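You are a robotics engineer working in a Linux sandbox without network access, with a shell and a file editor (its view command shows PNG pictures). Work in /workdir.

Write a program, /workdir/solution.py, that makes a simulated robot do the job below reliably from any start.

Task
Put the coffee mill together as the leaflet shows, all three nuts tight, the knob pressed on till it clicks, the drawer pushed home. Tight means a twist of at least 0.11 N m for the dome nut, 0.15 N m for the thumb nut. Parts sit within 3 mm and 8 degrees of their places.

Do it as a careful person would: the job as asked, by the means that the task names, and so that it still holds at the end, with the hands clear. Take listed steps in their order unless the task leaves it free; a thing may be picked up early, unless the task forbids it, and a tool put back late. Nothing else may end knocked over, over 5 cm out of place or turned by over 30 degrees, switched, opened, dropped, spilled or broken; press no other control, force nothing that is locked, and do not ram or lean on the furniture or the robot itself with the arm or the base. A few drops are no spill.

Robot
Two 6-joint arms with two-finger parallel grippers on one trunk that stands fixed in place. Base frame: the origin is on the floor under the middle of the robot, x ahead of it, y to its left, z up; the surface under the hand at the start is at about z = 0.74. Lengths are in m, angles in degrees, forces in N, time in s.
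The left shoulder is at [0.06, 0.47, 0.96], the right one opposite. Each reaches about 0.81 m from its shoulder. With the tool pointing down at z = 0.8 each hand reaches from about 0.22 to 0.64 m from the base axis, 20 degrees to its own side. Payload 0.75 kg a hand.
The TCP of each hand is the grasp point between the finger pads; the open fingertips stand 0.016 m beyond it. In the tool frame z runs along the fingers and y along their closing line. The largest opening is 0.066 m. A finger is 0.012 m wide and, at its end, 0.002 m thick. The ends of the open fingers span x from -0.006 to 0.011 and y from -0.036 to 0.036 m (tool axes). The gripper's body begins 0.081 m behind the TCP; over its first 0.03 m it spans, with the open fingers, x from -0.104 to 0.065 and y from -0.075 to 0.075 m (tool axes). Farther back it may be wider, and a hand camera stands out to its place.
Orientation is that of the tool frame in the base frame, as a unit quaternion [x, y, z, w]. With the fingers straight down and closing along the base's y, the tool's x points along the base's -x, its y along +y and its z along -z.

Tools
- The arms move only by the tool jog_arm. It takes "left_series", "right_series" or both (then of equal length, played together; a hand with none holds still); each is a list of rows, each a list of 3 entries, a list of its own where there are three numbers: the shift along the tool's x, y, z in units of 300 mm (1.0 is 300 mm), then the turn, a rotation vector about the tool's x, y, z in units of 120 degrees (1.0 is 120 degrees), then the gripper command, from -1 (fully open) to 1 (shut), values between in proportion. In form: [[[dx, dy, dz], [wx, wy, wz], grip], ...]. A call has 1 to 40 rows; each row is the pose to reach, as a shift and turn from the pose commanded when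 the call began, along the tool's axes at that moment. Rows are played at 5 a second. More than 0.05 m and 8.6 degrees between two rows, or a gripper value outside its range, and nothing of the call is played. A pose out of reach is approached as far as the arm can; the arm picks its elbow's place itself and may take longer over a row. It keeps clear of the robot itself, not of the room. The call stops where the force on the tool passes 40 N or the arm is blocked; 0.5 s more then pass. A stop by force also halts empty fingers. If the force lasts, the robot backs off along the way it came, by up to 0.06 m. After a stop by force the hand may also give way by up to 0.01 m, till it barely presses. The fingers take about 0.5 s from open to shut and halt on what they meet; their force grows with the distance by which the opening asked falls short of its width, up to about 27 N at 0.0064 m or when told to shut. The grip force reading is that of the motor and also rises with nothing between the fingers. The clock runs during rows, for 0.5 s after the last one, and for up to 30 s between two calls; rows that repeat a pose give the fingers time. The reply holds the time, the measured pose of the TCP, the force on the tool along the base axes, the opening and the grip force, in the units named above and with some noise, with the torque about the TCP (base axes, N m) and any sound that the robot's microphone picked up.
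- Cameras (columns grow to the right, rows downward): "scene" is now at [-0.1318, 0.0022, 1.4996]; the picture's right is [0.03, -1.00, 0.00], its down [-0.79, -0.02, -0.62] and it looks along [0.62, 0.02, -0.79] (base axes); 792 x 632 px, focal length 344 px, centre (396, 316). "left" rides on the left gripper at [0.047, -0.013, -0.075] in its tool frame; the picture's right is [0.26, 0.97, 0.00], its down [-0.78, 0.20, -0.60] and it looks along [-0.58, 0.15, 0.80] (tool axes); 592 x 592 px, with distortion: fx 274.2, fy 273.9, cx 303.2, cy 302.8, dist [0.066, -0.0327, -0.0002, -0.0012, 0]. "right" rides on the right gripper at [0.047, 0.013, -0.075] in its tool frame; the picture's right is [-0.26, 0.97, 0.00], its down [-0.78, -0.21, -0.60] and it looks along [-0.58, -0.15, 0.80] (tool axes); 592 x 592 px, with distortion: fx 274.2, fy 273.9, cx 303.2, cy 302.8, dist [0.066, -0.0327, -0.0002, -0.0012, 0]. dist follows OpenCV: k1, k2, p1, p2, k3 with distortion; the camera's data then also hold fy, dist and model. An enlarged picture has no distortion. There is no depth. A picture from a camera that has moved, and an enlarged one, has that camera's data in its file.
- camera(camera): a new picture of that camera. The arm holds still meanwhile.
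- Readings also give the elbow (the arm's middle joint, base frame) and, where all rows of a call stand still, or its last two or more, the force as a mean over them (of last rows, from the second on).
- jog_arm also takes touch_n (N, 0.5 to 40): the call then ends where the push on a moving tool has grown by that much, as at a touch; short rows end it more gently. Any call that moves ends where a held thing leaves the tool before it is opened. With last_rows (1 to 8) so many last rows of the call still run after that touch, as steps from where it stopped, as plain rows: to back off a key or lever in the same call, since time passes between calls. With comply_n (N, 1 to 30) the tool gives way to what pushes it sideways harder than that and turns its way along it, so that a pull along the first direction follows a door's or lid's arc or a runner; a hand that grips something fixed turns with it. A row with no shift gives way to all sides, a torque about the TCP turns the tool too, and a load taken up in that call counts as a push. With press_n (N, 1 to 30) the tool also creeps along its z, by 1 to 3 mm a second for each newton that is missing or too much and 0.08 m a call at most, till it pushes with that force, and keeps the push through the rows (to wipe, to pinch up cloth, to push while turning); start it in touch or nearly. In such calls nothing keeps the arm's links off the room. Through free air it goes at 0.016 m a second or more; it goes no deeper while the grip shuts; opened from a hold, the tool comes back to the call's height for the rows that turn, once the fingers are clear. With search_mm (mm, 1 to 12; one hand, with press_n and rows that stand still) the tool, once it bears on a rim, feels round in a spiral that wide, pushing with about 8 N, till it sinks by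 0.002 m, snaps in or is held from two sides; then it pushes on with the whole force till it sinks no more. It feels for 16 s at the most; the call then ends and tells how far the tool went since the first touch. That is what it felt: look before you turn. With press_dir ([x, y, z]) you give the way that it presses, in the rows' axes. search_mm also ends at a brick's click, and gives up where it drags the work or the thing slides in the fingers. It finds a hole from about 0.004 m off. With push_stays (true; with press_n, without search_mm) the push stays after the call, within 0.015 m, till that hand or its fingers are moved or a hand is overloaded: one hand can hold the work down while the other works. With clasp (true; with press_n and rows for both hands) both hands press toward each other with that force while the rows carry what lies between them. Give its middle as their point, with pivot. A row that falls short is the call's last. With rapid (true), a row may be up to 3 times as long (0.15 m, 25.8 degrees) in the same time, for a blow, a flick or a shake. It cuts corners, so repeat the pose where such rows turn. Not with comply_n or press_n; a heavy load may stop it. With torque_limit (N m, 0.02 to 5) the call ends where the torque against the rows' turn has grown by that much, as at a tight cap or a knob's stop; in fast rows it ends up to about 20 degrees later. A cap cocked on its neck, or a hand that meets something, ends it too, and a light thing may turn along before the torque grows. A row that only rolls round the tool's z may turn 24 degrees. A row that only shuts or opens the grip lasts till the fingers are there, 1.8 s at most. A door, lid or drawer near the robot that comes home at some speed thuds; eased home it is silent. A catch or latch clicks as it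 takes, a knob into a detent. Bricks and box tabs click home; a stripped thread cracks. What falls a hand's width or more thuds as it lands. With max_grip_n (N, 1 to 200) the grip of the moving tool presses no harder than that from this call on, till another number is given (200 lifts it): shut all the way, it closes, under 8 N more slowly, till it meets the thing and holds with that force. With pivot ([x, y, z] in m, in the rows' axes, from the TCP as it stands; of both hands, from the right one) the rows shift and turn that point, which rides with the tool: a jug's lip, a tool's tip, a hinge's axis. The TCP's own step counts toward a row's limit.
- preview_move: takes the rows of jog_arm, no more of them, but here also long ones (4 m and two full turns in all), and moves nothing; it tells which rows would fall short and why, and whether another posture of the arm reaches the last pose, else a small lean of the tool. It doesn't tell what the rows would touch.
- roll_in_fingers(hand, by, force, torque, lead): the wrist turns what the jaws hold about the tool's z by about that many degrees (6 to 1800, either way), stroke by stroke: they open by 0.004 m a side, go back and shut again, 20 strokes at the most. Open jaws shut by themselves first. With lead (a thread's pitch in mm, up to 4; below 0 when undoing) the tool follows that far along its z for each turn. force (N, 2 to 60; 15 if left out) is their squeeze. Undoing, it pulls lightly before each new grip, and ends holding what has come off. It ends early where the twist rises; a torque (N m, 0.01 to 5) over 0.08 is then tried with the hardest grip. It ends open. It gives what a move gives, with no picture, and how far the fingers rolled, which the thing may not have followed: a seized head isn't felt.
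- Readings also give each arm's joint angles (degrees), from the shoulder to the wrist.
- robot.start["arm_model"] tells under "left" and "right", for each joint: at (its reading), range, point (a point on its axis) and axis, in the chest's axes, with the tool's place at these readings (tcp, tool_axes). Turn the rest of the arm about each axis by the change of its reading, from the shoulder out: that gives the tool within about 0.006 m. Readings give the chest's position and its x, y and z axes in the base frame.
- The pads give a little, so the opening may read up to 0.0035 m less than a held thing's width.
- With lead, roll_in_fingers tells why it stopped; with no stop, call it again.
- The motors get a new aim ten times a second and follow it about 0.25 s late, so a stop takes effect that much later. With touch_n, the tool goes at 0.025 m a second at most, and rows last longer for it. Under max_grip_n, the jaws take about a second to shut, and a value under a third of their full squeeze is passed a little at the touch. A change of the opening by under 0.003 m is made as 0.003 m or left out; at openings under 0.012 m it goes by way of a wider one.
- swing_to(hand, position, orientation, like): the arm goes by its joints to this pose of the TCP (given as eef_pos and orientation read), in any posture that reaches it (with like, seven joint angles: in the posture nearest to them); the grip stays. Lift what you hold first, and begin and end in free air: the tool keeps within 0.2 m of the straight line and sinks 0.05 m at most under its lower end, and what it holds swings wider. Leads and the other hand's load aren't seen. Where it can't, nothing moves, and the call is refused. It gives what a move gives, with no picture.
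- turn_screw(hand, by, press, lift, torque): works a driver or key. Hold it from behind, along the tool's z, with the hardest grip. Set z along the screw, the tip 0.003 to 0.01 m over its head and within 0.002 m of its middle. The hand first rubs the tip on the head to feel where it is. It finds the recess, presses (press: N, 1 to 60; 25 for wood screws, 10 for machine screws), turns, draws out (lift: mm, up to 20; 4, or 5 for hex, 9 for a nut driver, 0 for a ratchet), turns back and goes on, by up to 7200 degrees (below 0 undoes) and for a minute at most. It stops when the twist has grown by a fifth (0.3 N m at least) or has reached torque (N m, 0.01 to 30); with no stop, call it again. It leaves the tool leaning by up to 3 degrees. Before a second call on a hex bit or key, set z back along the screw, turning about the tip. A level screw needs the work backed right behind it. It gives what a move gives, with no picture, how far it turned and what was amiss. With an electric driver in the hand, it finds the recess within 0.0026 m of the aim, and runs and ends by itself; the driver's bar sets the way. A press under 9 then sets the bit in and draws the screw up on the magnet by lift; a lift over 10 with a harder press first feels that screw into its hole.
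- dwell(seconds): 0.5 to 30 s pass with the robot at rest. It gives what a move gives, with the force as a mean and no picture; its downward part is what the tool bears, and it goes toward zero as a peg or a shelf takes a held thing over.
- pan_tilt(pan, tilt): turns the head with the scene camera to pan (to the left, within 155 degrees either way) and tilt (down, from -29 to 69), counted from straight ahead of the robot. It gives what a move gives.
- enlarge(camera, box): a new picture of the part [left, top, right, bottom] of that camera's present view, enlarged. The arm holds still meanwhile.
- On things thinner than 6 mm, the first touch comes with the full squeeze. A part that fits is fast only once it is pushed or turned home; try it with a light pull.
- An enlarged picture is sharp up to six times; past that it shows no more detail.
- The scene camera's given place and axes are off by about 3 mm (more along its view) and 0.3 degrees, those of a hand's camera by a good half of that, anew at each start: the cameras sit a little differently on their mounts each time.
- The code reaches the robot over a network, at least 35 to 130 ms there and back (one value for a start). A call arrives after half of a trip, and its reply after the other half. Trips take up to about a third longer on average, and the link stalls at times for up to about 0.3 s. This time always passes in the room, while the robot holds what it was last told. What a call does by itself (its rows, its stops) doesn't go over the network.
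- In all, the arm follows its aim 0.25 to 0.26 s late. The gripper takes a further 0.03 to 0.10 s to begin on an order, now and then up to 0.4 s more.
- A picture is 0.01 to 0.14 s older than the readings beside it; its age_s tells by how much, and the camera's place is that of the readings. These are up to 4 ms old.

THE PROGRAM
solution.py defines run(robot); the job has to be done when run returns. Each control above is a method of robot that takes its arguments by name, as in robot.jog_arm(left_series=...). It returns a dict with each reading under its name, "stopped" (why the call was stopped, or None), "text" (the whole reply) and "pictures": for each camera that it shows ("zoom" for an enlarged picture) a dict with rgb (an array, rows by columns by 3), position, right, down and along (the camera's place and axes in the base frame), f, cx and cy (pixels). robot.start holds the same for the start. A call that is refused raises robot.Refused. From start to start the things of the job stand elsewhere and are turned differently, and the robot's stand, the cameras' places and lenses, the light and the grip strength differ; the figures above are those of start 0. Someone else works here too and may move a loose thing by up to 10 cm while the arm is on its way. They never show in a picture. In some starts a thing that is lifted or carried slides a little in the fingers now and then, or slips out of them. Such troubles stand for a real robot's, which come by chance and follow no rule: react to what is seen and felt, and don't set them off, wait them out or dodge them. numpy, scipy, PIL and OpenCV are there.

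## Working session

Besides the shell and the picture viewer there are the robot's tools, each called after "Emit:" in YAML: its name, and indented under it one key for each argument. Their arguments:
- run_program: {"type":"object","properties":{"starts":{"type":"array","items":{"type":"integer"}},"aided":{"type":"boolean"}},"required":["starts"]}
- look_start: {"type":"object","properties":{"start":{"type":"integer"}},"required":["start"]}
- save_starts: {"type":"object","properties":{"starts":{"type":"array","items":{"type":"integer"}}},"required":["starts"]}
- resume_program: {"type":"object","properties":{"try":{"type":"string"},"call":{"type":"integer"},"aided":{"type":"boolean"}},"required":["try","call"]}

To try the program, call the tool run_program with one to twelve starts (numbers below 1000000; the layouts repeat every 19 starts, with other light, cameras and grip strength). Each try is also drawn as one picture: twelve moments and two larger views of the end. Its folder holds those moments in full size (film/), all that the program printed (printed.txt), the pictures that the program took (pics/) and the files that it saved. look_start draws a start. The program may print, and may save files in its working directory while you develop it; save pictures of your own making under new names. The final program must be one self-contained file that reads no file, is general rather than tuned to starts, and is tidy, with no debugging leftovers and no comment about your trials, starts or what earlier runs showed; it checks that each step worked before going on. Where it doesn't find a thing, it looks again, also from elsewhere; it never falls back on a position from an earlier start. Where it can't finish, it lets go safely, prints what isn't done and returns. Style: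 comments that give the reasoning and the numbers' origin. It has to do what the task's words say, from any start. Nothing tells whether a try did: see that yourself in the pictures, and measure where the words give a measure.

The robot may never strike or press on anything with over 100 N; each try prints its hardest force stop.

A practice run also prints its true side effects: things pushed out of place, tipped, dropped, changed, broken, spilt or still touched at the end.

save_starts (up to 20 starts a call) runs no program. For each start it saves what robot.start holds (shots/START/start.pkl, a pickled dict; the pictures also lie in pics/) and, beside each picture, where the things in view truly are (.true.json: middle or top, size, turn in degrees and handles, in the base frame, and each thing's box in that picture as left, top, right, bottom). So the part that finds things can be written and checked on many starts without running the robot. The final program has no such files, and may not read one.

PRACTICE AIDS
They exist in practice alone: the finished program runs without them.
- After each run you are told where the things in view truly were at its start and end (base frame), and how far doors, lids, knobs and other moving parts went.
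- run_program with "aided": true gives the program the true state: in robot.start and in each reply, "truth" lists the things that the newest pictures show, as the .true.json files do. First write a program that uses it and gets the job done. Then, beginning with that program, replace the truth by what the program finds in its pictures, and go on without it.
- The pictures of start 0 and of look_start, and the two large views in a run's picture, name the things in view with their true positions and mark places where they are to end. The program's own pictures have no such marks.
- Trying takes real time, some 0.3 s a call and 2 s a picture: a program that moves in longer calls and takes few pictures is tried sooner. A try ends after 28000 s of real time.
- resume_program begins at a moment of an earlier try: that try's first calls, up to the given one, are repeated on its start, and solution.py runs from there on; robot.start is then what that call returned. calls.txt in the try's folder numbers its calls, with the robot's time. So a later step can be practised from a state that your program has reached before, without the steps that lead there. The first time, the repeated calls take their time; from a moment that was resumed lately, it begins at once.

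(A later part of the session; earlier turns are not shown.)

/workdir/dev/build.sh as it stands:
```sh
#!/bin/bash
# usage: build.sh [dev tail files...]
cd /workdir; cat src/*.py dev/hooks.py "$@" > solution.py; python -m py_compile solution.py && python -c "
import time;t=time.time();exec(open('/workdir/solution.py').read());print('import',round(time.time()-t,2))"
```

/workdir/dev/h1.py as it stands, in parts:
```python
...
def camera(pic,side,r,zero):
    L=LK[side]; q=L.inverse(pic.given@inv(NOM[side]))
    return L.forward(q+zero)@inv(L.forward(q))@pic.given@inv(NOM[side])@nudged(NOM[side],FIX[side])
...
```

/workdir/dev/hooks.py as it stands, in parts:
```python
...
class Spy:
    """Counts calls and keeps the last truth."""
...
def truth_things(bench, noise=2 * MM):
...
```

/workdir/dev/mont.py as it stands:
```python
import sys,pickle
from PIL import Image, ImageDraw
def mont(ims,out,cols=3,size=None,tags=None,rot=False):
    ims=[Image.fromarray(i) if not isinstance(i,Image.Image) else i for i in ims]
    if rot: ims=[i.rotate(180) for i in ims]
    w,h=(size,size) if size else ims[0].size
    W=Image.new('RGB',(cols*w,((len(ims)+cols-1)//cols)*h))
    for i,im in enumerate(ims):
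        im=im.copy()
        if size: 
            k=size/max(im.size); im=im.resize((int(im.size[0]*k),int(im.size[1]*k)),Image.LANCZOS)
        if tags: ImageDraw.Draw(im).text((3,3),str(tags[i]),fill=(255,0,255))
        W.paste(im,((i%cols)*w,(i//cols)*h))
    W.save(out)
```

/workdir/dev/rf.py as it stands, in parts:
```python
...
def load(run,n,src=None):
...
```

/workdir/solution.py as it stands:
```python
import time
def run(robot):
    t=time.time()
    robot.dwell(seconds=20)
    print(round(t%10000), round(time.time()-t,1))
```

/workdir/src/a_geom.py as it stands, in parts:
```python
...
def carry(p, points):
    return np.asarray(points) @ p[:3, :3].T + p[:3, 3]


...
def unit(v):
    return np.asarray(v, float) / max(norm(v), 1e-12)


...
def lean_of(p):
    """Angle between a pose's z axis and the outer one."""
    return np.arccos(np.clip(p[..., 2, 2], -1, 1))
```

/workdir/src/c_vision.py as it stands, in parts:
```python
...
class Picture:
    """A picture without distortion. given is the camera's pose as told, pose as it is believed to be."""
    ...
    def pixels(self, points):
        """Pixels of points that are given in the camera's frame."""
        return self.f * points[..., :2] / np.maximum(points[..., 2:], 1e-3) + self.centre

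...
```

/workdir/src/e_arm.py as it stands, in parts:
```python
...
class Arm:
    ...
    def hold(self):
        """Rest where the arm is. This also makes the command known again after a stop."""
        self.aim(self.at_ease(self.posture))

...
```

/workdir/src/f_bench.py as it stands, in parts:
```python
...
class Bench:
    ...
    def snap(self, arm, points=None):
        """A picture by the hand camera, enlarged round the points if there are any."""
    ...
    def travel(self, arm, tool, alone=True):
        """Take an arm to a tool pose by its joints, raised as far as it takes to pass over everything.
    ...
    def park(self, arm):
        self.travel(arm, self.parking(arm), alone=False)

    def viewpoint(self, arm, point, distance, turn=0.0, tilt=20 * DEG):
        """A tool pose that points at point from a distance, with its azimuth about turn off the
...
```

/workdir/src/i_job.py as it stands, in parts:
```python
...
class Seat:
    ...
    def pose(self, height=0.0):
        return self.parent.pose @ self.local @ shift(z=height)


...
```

View /workdir/shots/3/pics/000_scene.png

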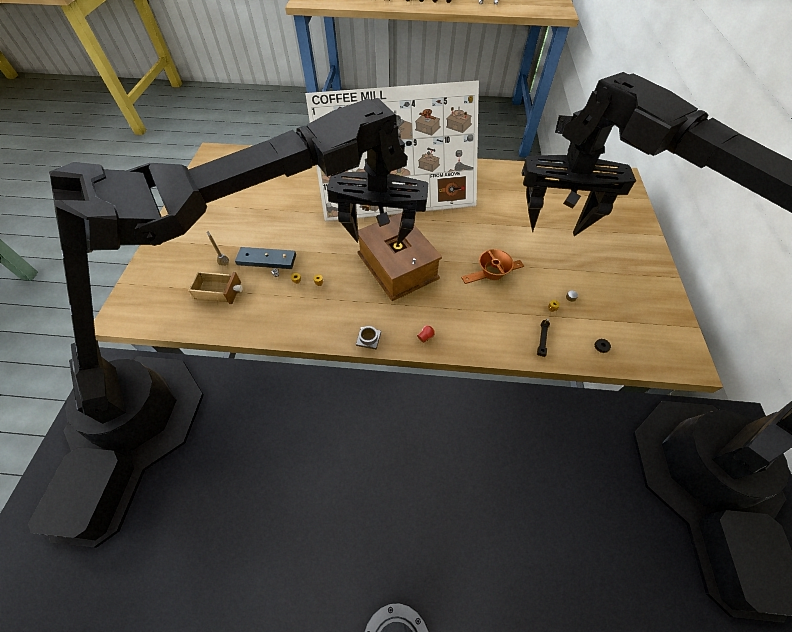

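```bash
cd /workdir; ls runs | tr '\n' ' '; ls dev/old; cat shots/3/pics/000_scene.true.json | head -c 3000; echo; cat shots/3/pics/000_scene.json; cat dev/rf.py
```

```text
002_start0 003_start0 004_start0 005_start0 006_start0 006_start2 006_start7 007_start0 008_start0 009_start0 010_start0 011_start8 012_start8 013_start8 014_start13 015_start0 016_start0 017_start0 018_start0 019_start0 019_start1 019_start8 020_start0 020_start1 020_start8 021_start0 021_start8 022_start8 023_start0 023_start8 024_start0 024_start8 025_start0 025_start8 026_start1 026_start8 027_start0 027_start8 028_start0 028_start8 029_start0 030_start0 031_start0 032_start0 032_start1 032_start2 032_start3 032_start4 032_start5 032_start6 032_start7 a_geom.py
b_arm.py
c_vision.py
{"time_s": 0.0, "things": [{"name": "mill case", "centre": [0.511, 0.061, 0.786], "size": [0.176, 0.136, 0.093], "yaw": 36.0, "tilt": 0, "foot_top_z": [0.74, 0.833], "box": [357, 212, 442, 301]}, {"name": "cone burr", "centre": [0.476, 0.489, 0.796], "size": [0.028, 0.028, 0.112], "yaw": 144.0, "tilt": 0, "foot_top_z": [0.74, 0.852], "box": [207, 231, 229, 266]}, {"name": "ring burr", "centre": [0.296, 0.106, 0.751], "size": [0.046, 0.046, 0.022], "yaw": 173.0, "tilt": 0, "foot_top_z": [0.74, 0.762], "box": [356, 326, 381, 350]}, {"name": "bean hopper", "centre": [0.513, -0.174, 0.759], "size": [0.162, 0.082, 0.038], "yaw": -65.0, "tilt": 0, "foot_top_z": [0.74, 0.778], "box": [461, 249, 524, 284]}, {"name": "shaft bush", "centre": [0.44, 0.299, 0.749], "size": [0.022, 0.022, 0.018], "yaw": 14.0, "tilt": 0, "foot_top_z": [0.74, 0.758], "box": [291, 273, 301, 284]}, {"name": "burr spring", "centre": [0.455, 0.354, 0.748], "size": [0.015, 0.015, 0.016], "yaw": 177.0, "tilt": 0, "foot_top_z": [0.74, 0.756], "box": [272,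 269, 279, 277]}, {"name": "thrust collar", "centre": [0.324, -0.4, 0.744], "size": [0.032, 0.032, 0.009], "yaw": 82.0, "tilt": 0, "foot_top_z": [0.74, 0.749], "box": [594, 338, 611, 353]}, {"name": "mill crank", "centre": [0.332, -0.275, 0.752], "size": [0.09, 0.018, 0.025], "yaw": -12.0, "tilt": 0, "foot_top_z": [0.74, 0.765], "box": [537, 319, 550, 357]}, {"name": "grounds drawer", "centre": [0.392, 0.47, 0.76], "size": [0.066, 0.112, 0.04], "yaw": -1.0, "tilt": 0, "foot_top_z": [0.74, 0.78], "box": [188, 272, 243, 304]}, {"name": "thumb nut", "centre": [0.438, 0.244, 0.751], "size": [0.021, 0.021, 0.022], "yaw": 76.0, "tilt": 0, "foot_top_z": [0.74, 0.762], "box": [314, 275, 323, 286]}, {"name": "thumb nut", "centre": [0.414, -0.304, 0.751], "size": [0.021, 0.021, 0.022], "yaw": 33.0, "tilt": 0, "foot_top_z": [0.74, 0.762], "box": [548, 300, 560, 312]}, {"name": "dome nut", "centre": [0.452, -0.354, 0.748], "size": [0.024, 0.024, 0.016], "yaw": 97.0, "tilt": 0, "foot_top_z": [0.74, 0.756], "box": [566, 291, 578, 302]}, {"name": "crank knob", "centre": [0.313, -0.018, 0.753], "size": [0.028, 0.028, 0.034], "yaw": 138.0, "tilt": 81, "foot_top_z": [0.737, 0.77], "box": [417, 325, 435, 343]}, {"name": "parts block", "centre": [0.5, 0.39, 0.752], "size": [0.14, 0.048, 0.024], "yaw": -90.0, "tilt": 0, "foot_top_z": [0.74, 0.764], "box": [235, 247, 296, 269]}]}
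{"position": [-0.1366, 0.0066, 1.494], "right": [0.094, -0.9956, 0.0], "down": [-0.8277, -0.0781, -0.5557], "along": [0.5533, 0.0522, -0.8314], "f": 397.3, "cx": 396.0, "cy": 316.0, "age_s": 0.045}"""offline refit: from rf import *; b,pics,doubts,d=load('020_start1',13); show(b,pics,'/tmp/a.png')"""
import sys,json,glob,os
sys.path.insert(0,'/workdir/dev')
from mont import mont
from PIL import Image
exec(''.join(open(f).read() for f in sorted(glob.glob('/workdir/src/*.py')))+open('/workdir/dev/hooks.py').read())
os.makedirs('/tmp/rf',exist_ok=True); os.chdir('/tmp/rf')
def picture(path):
    d=json.load(open(path)); d['rgb']=np.array(Image.open(path[:-5]+'.png').convert('RGB')); return Picture(d)
class A:
    parent=None; pieces=staticmethod(Arm.pieces)
def load(run,n,src=None):
    d=pickle.load(open(f'/workdir/runs/{run}/fit{n:03d}.pkl','rb'))
    metas={f:json.load(open(f)) for f in glob.glob(f'/workdir/runs/{src or run}/pics/*.json') if 'true' not in f}
    pics=[]
    for i,(P,G,f,c) in enumerate(d['cams']):
        best=min(metas,key=lambda k:norm(np.array(metas[k]['position'])-G[:3,3])*1000+abs(metas[k]['f']-f)+abs(metas[k]['cx']-.5-c[0])+norm(np.array(metas[k]['along'])-G[:3,2])*100)
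        p=picture(best); p.pose=P; p.path=best; p.fingers=[(FINGER,at) for at in d['fingers'][i]] if 'fingers' in d else [x for _,Q,g in d['arms'] for x in Arm.pieces(Q,g)[:2]]; pics.append(p)
    b=Bench.__new__(Bench); b.arms=[]
    for side,P,gap in d['arms']:
        a=A(); a.side,a.pose,a.local,a.gap=side,P,P,gap; b.arms.append(a)
    b.things=[Thing(KINDS[k],l) for k,l,_ in d['things']]
    for t,(_,_,p) in zip(b.things,d['things']): t.parent=None if p is None else b.things[p] if isinstance(p,int) else b.arms[p=='right']
    b.robot=type('R',(),dict(pics=0,calls=0,t=0,truth=d['truth']))()
    doubts=[]
    for i,axes,spread,pivot,x in d['doubts']:
        D=Doubt.__new__(Doubt); D.thing,D.axes,D.spread,D.pivot,D.x=b.things[i],axes,spread,pivot,x; doubts.append(D)
    b.the=lambda k,n=0:[t for t in b.things if t.kind is k][n]
    return b,pics,doubts,d
def applied(doubts):
    for D in doubts: D.thing.local=D.local(D.x)
def overlay(b,p,only=None,k=1):
    im=cv2.resize(p.rgb,None,fx=k,fy=k,interpolation=cv2.INTER_CUBIC); back=inv(p.pose)
    hands=[(s,lambda x,at=back@at:at,.3*MM) for s,at in p.fingers]
    for t in b.placed:
        if only and t.kind not in only: continue
        s=Sight(p,t.kind.shape,lambda x,t=t:back@t.pose,[(o.kind.shape,lambda x,o=o:back@o.pose,.4*MM) for o in b.placed if o is not t]+hands)
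        s.sample(None)
        for u in np.rint((p.pixels(carry(back@t.pose,s.points))+.5)*k-.5).astype(int): im[max(u[1],0):u[1]+2,max(u[0],0):u[0]+2]=(0,255,0)
    return im
def show(b,pics,out='/tmp/a.png',**k): mont([overlay(b,p,**k) for p in pics],out,len(pics))
def truth(d): return [(t['name'],t['centre'],t['yaw'],t['tilt'],t['foot_top_z']) for t in d['truth']]
def sights_of(b,pictures,doubts):
    ends=np.cumsum([len(d.spread) for d in doubts]); slots={d.thing:(d,slice(e-len(d.spread),e)) for d,e in zip(doubts,ends)}
    def where(t,x):
        local=slots[t][0].local(x[slots[t][1]]) if t in slots else t.local
        return local if t.parent is None else where(t.parent,x)@local
    out=[]
    for p in pictures:
        back=inv(p.pose); places={t:lambda x,t=t,back=back:back@where(t,x) for t in b.placed}
        hands=[(s,lambda x,at=back@at:at,.3*MM) for s,at in p.fingers]
        for t in b.placed:
            if any(t.rides_on(r) for r in slots):
                s=Sight(p,t.kind.shape,places[t],[(o.kind.shape,pl,.4*MM) for o,pl in places.items() if o is not t]+hands); s.kind=t.kind; out.append(s)
    return out,np.concatenate([d.spread for d in doubts])
def bundle(kind,make,P,free,fits,reach=(6,5,4,3,2.5,2,1.5,1.5),sig=2.0):
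    """fits: list of (bench,pics,doubts); fits the shape parameters of kind and each fit's unknowns"""
    P=dict(P); P0=dict(P); X=[np.zeros(sum(len(d.spread) for d in f[2])) for f in fits]
    for r in reach:
        kind.shape=sh=make(P); pert=[make({**P,k:P[k]+1e-4}) for k in free]
        H=np.eye(len(free))/sig**2; bb=np.array([P0[k]-P[k] for k in free])/sig**2; keep=[]
        for gi,f in enumerate(fits):
            sights,sp=sights_of(*f); X[gi]=x=refine(sights,X[gi],sp,reaches=(r,)*2)[0]
            A=np.eye(len(x)); a=-x/sp; B=np.zeros((len(x),len(free)))
            for s in sights:
                if s.support==0: continue
                found,w=s.found; here=s.place(x); eye=inv(here)[:3,3]
                px,n,rates=s.linearise(x,np.diag(sp)); e=((found-px)*n).sum(1)/3; Dm=np.zeros((len(px),len(free)))
                if s.kind is kind:
                    p0=sh.outline(eye)[0]
                    for j,q in enumerate(pert):
                        p1=q.outline(eye)[0]
                        if len(p1)==len(p0): Dm[:,j]=((s.picture.pixels(carry(here,p1[s.index]))-s.picture.pixels(carry(here,p0[s.index])))*n).sum(1)/1e-4/3
                Jx=np.einsum('ni,nik->nk',n,rates)/3
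                A+=Jx.T@(Jx*w[:,None]); a+=Jx.T@(w*e); B+=Jx.T@(Dm*w[:,None]); H+=Dm.T@(Dm*w[:,None]); bb+=Dm.T@(w*e)
            H-=B.T@np.linalg.solve(A,B); bb-=B.T@np.linalg.solve(A,a); keep.append((A,a,B,sp))
        dd=np.linalg.solve(H,bb); dd*=min(1,1.5/np.abs(dd).max())
        for k,v in zip(free,dd): P[k]+=float(v)
        for gi,(A,a,B,sp) in enumerate(keep): X[gi]=X[gi]+np.linalg.solve(A,a-B@dd)*sp
    print(' '.join(f'{k}={P[k]:.2f}({s:.2f})' for k,s in zip(free,np.sqrt(np.diag(np.linalg.inv(H))))))
    kind.shape=make(P)
    for f,x in zip(fits,X):
        i=0
        for d in f[2]: v=x[i:i+len(d.spread)]; i+=len(v); d.thing.local=d.local(v); print('  ',d.thing.kind.name,(v@d.axes)[:3]/MM,(v@d.axes)[3:]/DEG,end='')
        print()
    return P
```

```bash
cd /workdir; python - <<'E'
import sys; sys.path.insert(0,'dev')
from mont import mont
from PIL import Image
import json
ims=[Image.open(f'shots/{n}/pics/000_scene.png').convert('RGB').resize((396,316),Image.LANCZOS) for n in range(19)]
mont(ims,'/tmp/a.png',5,tags=list(range(19)))
for n in range(19):
    d=json.load(open(f'shots/{n}/pics/000_scene.json')); print(n,d['position'],d['along'],d['f'])
E
```

```text
0 [-0.1318, 0.0022, 1.4996] [0.6165, 0.0182, -0.7871] 343.6
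1 [-0.145, 0.0071, 1.4854] [0.4414, 0.0502, -0.8959] 310.6
2 [-0.1308, 0.0064, 1.5013] [0.6317, 0.0532, -0.7734] 392.8
3 [-0.1366, 0.0066, 1.494] [0.5533, 0.0522, -0.8314] 397.3
4 [-0.1339, -0.0002, 1.497] [0.5882, -0.0013, -0.8087] 367.5
5 [-0.1292, 0.0019, 1.5033] [0.6544, 0.0159, -0.756] 355.5
6 [-0.14, 0.0202, 1.4931] [0.5214, 0.1569, -0.8387] 368.9
7 [-0.1247, 0.0007, 1.5108] [0.7225, 0.0072, -0.6913] 319.3
8 [-0.1445, -0.0039, 1.4857] [0.4465, -0.0272, -0.8944] 325.1
9 [-0.1328, -0.0025, 1.4984] [0.6037, -0.0198, -0.797] 309.8
10 [-0.134, 0.0068, 1.4971] [0.5876, 0.0551, -0.8073] 353.4
11 [-0.1234, -0.0064, 1.5138] [0.7444, -0.0566, -0.6653] 315.2
12 [-0.1336, -0.0055, 1.4976] [0.5933, -0.0441, -0.8038] 376.7
13 [-0.1284, 0.0062, 1.5049] [0.6676, 0.0531, -0.7426] 370.7
14 [-0.1414, 0.0108, 1.4894] [0.4918, 0.0814, -0.8669] 362.5
15 [-0.1287, -0.0, 1.5041] [0.6622, 0.0005, -0.7493] 321.4
16 [-0.1256, -0.0029, 1.5093] [0.709, -0.0256, -0.7047] 408.5
17 [-0.1302, 0.0124, 1.5034] [0.6461, 0.1049, -0.756] 329.2
18 [-0.1334, -0.0039, 1.4977] [0.5949, -0.0315, -0.8032] 401.6
```

View /tmp/a.png

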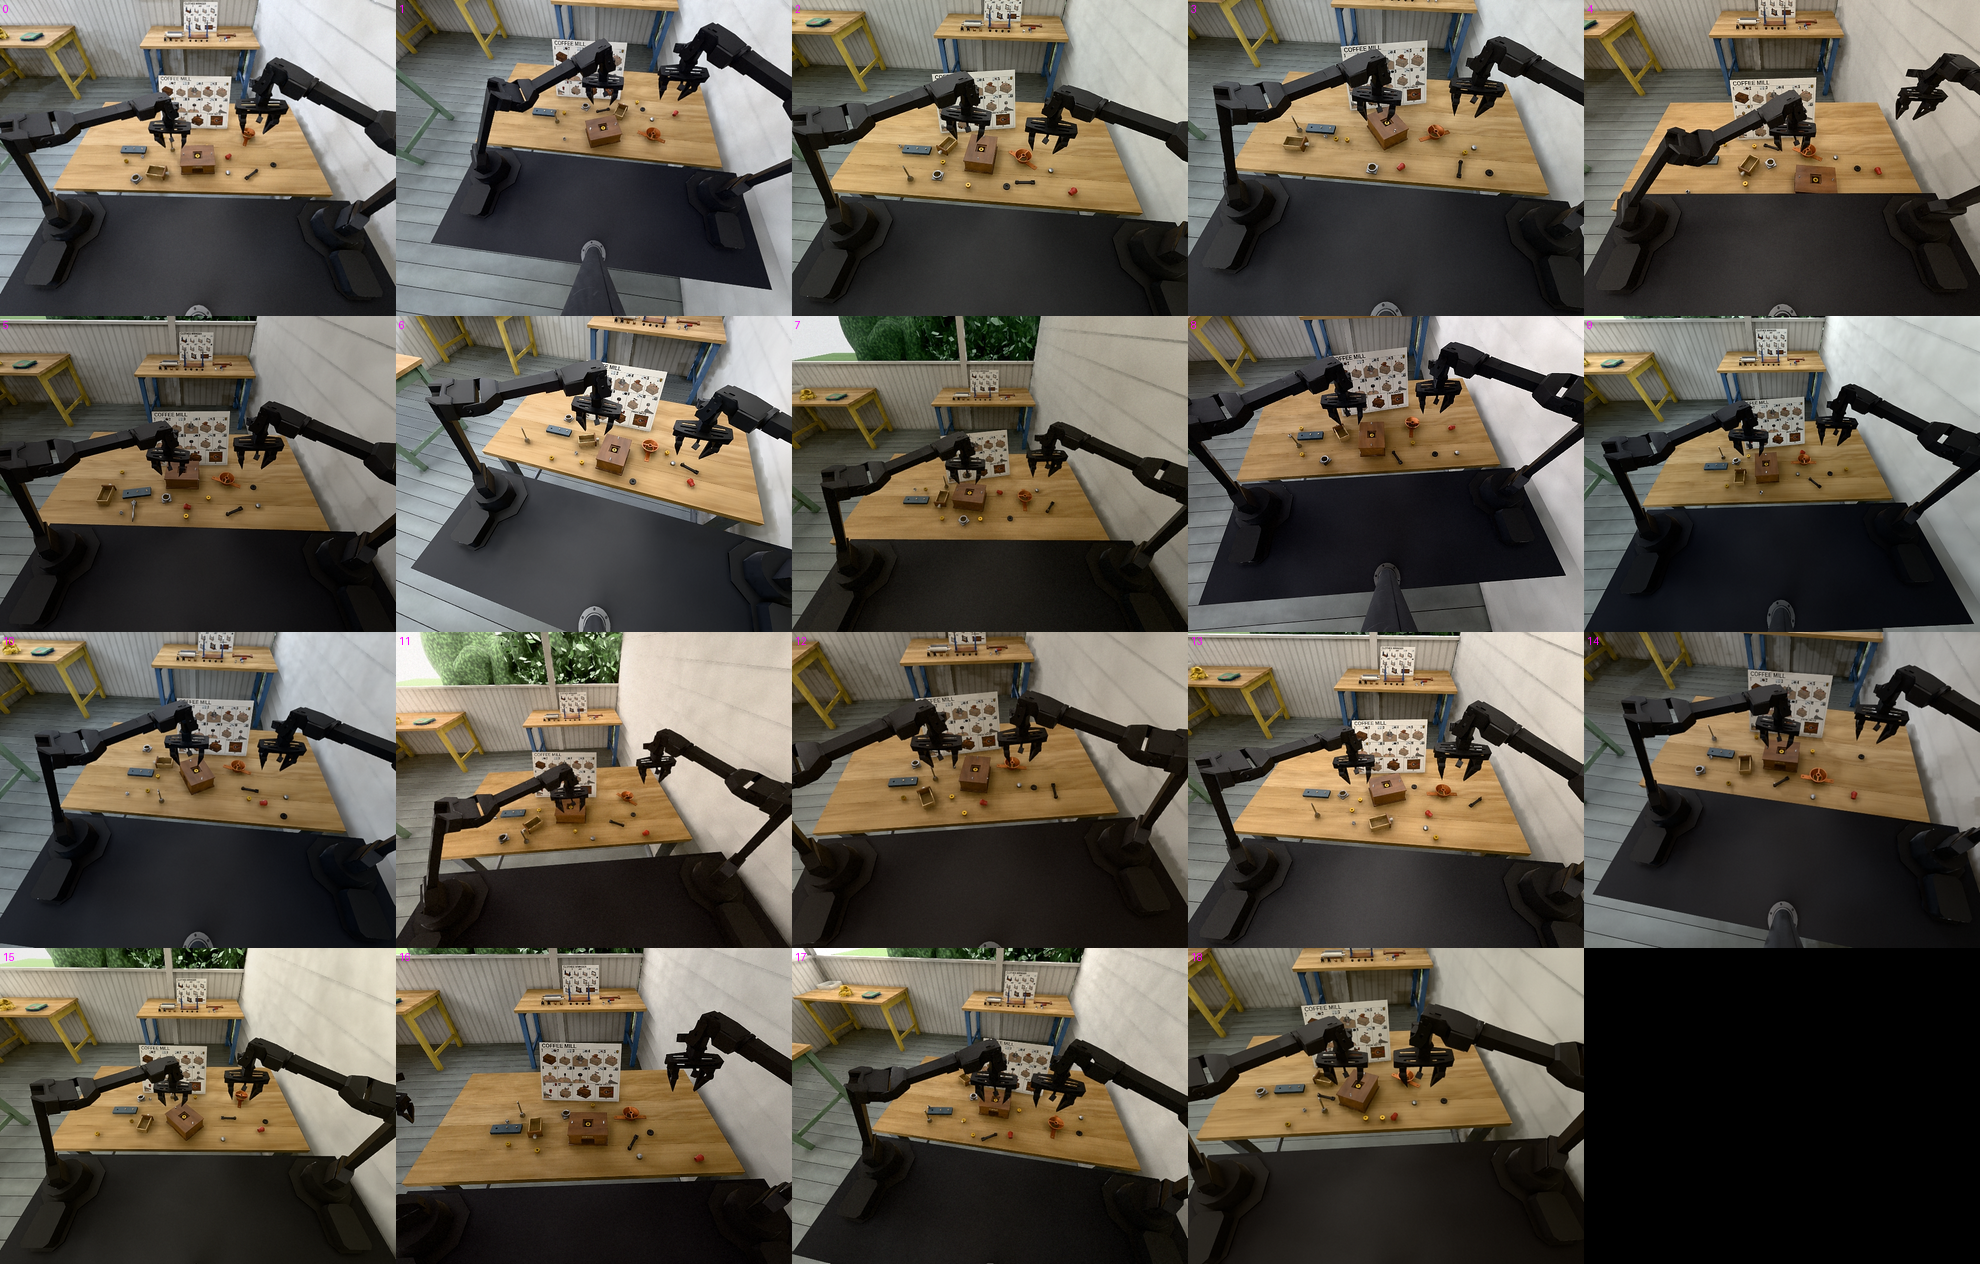

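```bash
cd /workdir; cat > dev/x7.py <<'E'


def run(robot):
    robot = Spy(robot)
    job = Job(robot); bench = job.bench
    for arm in bench.arms: arm.hold(); bench.park(arm)
    r = robot.pan_tilt(pan=0, tilt=48)
    whole = Picture(robot.camera(camera='scene')['pictures']['scene']); truth_things(bench)
    corners = np.array(list(product((0.18, 0.8), (-0.6, 0.7), (TABLE, TABLE + .1))))
    px = whole.pixels(carry(inv(whole.pose), corners))
    low, high = np.maximum(px.min(0), 0).astype(int), np.minimum(px.max(0), whole.size).astype(int)
    print(low, high, whole.f)
    n = np.ceil((high - low) / [198, 158]).astype(int)
    low = np.clip((low + high - n * [198, 158]) // 2, 0, whole.size - n * [198, 158])
    for j in range(n[1]):
        for i in range(n[0]):
            a = low + [198 * i, 158 * j]
            z = robot.enlarge(camera='scene', box=[*a.tolist(), *(a + [198, 158]).tolist()])['pictures']['zoom']
            print(a, z['rgb'].shape, z['f'], z['cx'], z['cy'], robot.t)
    case = job.the(CASE)
    away = unit((case.pose[:3, 3] - whole.pose[:3, 3]) * [1, 1, 0])
    for arm in bench.arms:
        tool = bench.viewpoint(arm, case.pose[:3, 3] + away * .13, .26, 0, 10 * DEG)
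        print(arm.side, None if tool is None else (tool[:3, 3] / MM, 180 - lean_of(tool) / DEG))
        if tool is not None:
            bench.travel(arm, tool); bench.snap(arm)
E
dev/build.sh dev/x7.py
```

```text
import 0.6
```

Emit:
run_program:
  starts: [19]
  aided: true

```text
start 19: the program ran to its end; ended at 21 s after 19 calls; force stops 0; side effects: none; picture: runs/033_start19/film.png
truly, at the start (base frame, m): mill case middle [0.414, 0.022, 0.786], turned -87.0 degrees; cone burr middle [0.498, 0.165, 0.796], turned 35.0 degrees; ring burr middle [0.309, 0.328, 0.751], turned 58.0 degrees; bean hopper middle [0.627, -0.275, 0.759], turned -20.0 degrees; shaft bush middle [0.598, 0.236, 0.749], turned 125.0 degrees; burr spring middle [0.45, 0.328, 0.748], turned -17.0 degrees; thrust collar middle [0.415, -0.384, 0.744], turned -62.0 degrees; mill crank middle [0.352, -0.258, 0.752], turned -51.0 degrees; grounds drawer middle [0.344, 0.219, 0.76], turned -8.0 degrees; thumb nut middle [0.413, 0.407, 0.751], turned 20.0 degrees; thumb nut middle [0.526, -0.028, 0.751], turned 21.0 degrees; dome nut middle [0.357, -0.137, 0.748], turned 158.0 degrees; crank knob middle [0.459, -0.146, 0.753], turned -41.0 degrees
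truly, at the end (base frame, m): mill case middle [0.414, 0.022, 0.786], turned -87.0 degrees; cone burr middle [0.498, 0.165, 0.796], turned 35.0 degrees; ring burr middle [0.309, 0.328, 0.751], turned 58.0 degrees; bean hopper middle [0.627, -0.275, 0.759], turned -20.0 degrees; shaft bush middle [0.598, 0.236, 0.749], turned 125.0 degrees; burr spring middle [0.45, 0.328, 0.748], turned -17.0 degrees; thrust collar middle [0.415, -0.384, 0.744], turned -62.0 degrees; mill crank middle [0.352, -0.258, 0.752], turned -51.0 degrees; grounds drawer middle [0.344, 0.219, 0.76], turned -8.0 degrees; thumb nut middle [0.413, 0.407, 0.751], turned 20.0 degrees; thumb nut middle [0.526, -0.028, 0.751], turned 21.0 degrees; dome nut middle [0.357, -0.137, 0.748], turned 158.0 degrees; crank knob middle [0.459, -0.146, 0.753], turned -41.0 degrees; parts block middle [0.5, 0.39, 0.752], turned -90.0 degrees; coffee mill leaflet middle [0.791, 0.051, 0.873], turned -91.0 degrees
['case', 'cone burr', 'ring burr', 'hopper', 'bush', 'spring', 'collar', 'crank', 'drawer', 'thumb nut', 'thumb nut', 'dome nut', 'knob', 'parts block']
[ 72 244] [671 433] 323.2
[  0 180] (632, 792, 3) 1292.8 1584.0 544.0 8.9
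[198 180] (632, 792, 3) 1292.8 792.0 544.0 8.9
[396 180] (632, 792, 3) 1292.8 0.0 544.0 8.9
[594 180] (632, 792, 3) 1292.8 -792.0 544.0 8.9
[  0 338] (632, 792, 3) 1292.8 1584.0 -88.0 8.9
[198 338] (632, 792, 3) 1292.8 792.0 -88.0 8.9
[396 338] (632, 792, 3) 1292.8 0.0 -88.0 8.9
[594 338] (632, 792, 3) 1292.8 -792.0 -88.0 8.9
left (array([478.8,  89.1, 984.3]), np.float64(20.0))
right (array([482.6, -34.5, 984.3]), np.float64(20.0))
```

```bash
cd /workdir; ls runs/033_start19/pics | tr '\n' ' '; python - <<'E'
from PIL import Image
import glob,numpy as np
fs=sorted(glob.glob('runs/033_start19/pics/*zoom*.png'))
a=[np.array(Image.open(f).convert('RGB')) for f in fs]
m=np.vstack([np.hstack(a[:4]),np.hstack(a[4:])])
Image.fromarray(m[100:1000,600:2500]).save('/tmp/a.png')
E
```

```text
000_left.json 000_left.png 000_right.json 000_right.png 000_scene.json 000_scene.png 007_scene.json 007_scene.png 008_zoom.json 008_zoom.png 009_zoom.json 009_zoom.png 010_zoom.json 010_zoom.png 011_zoom.json 011_zoom.png 012_zoom.json 012_zoom.png 013_zoom.json 013_zoom.png 014_zoom.json 014_zoom.png 015_zoom.json 015_zoom.png 017_left.json 017_left.png 021_right.json 021_right.png 
```

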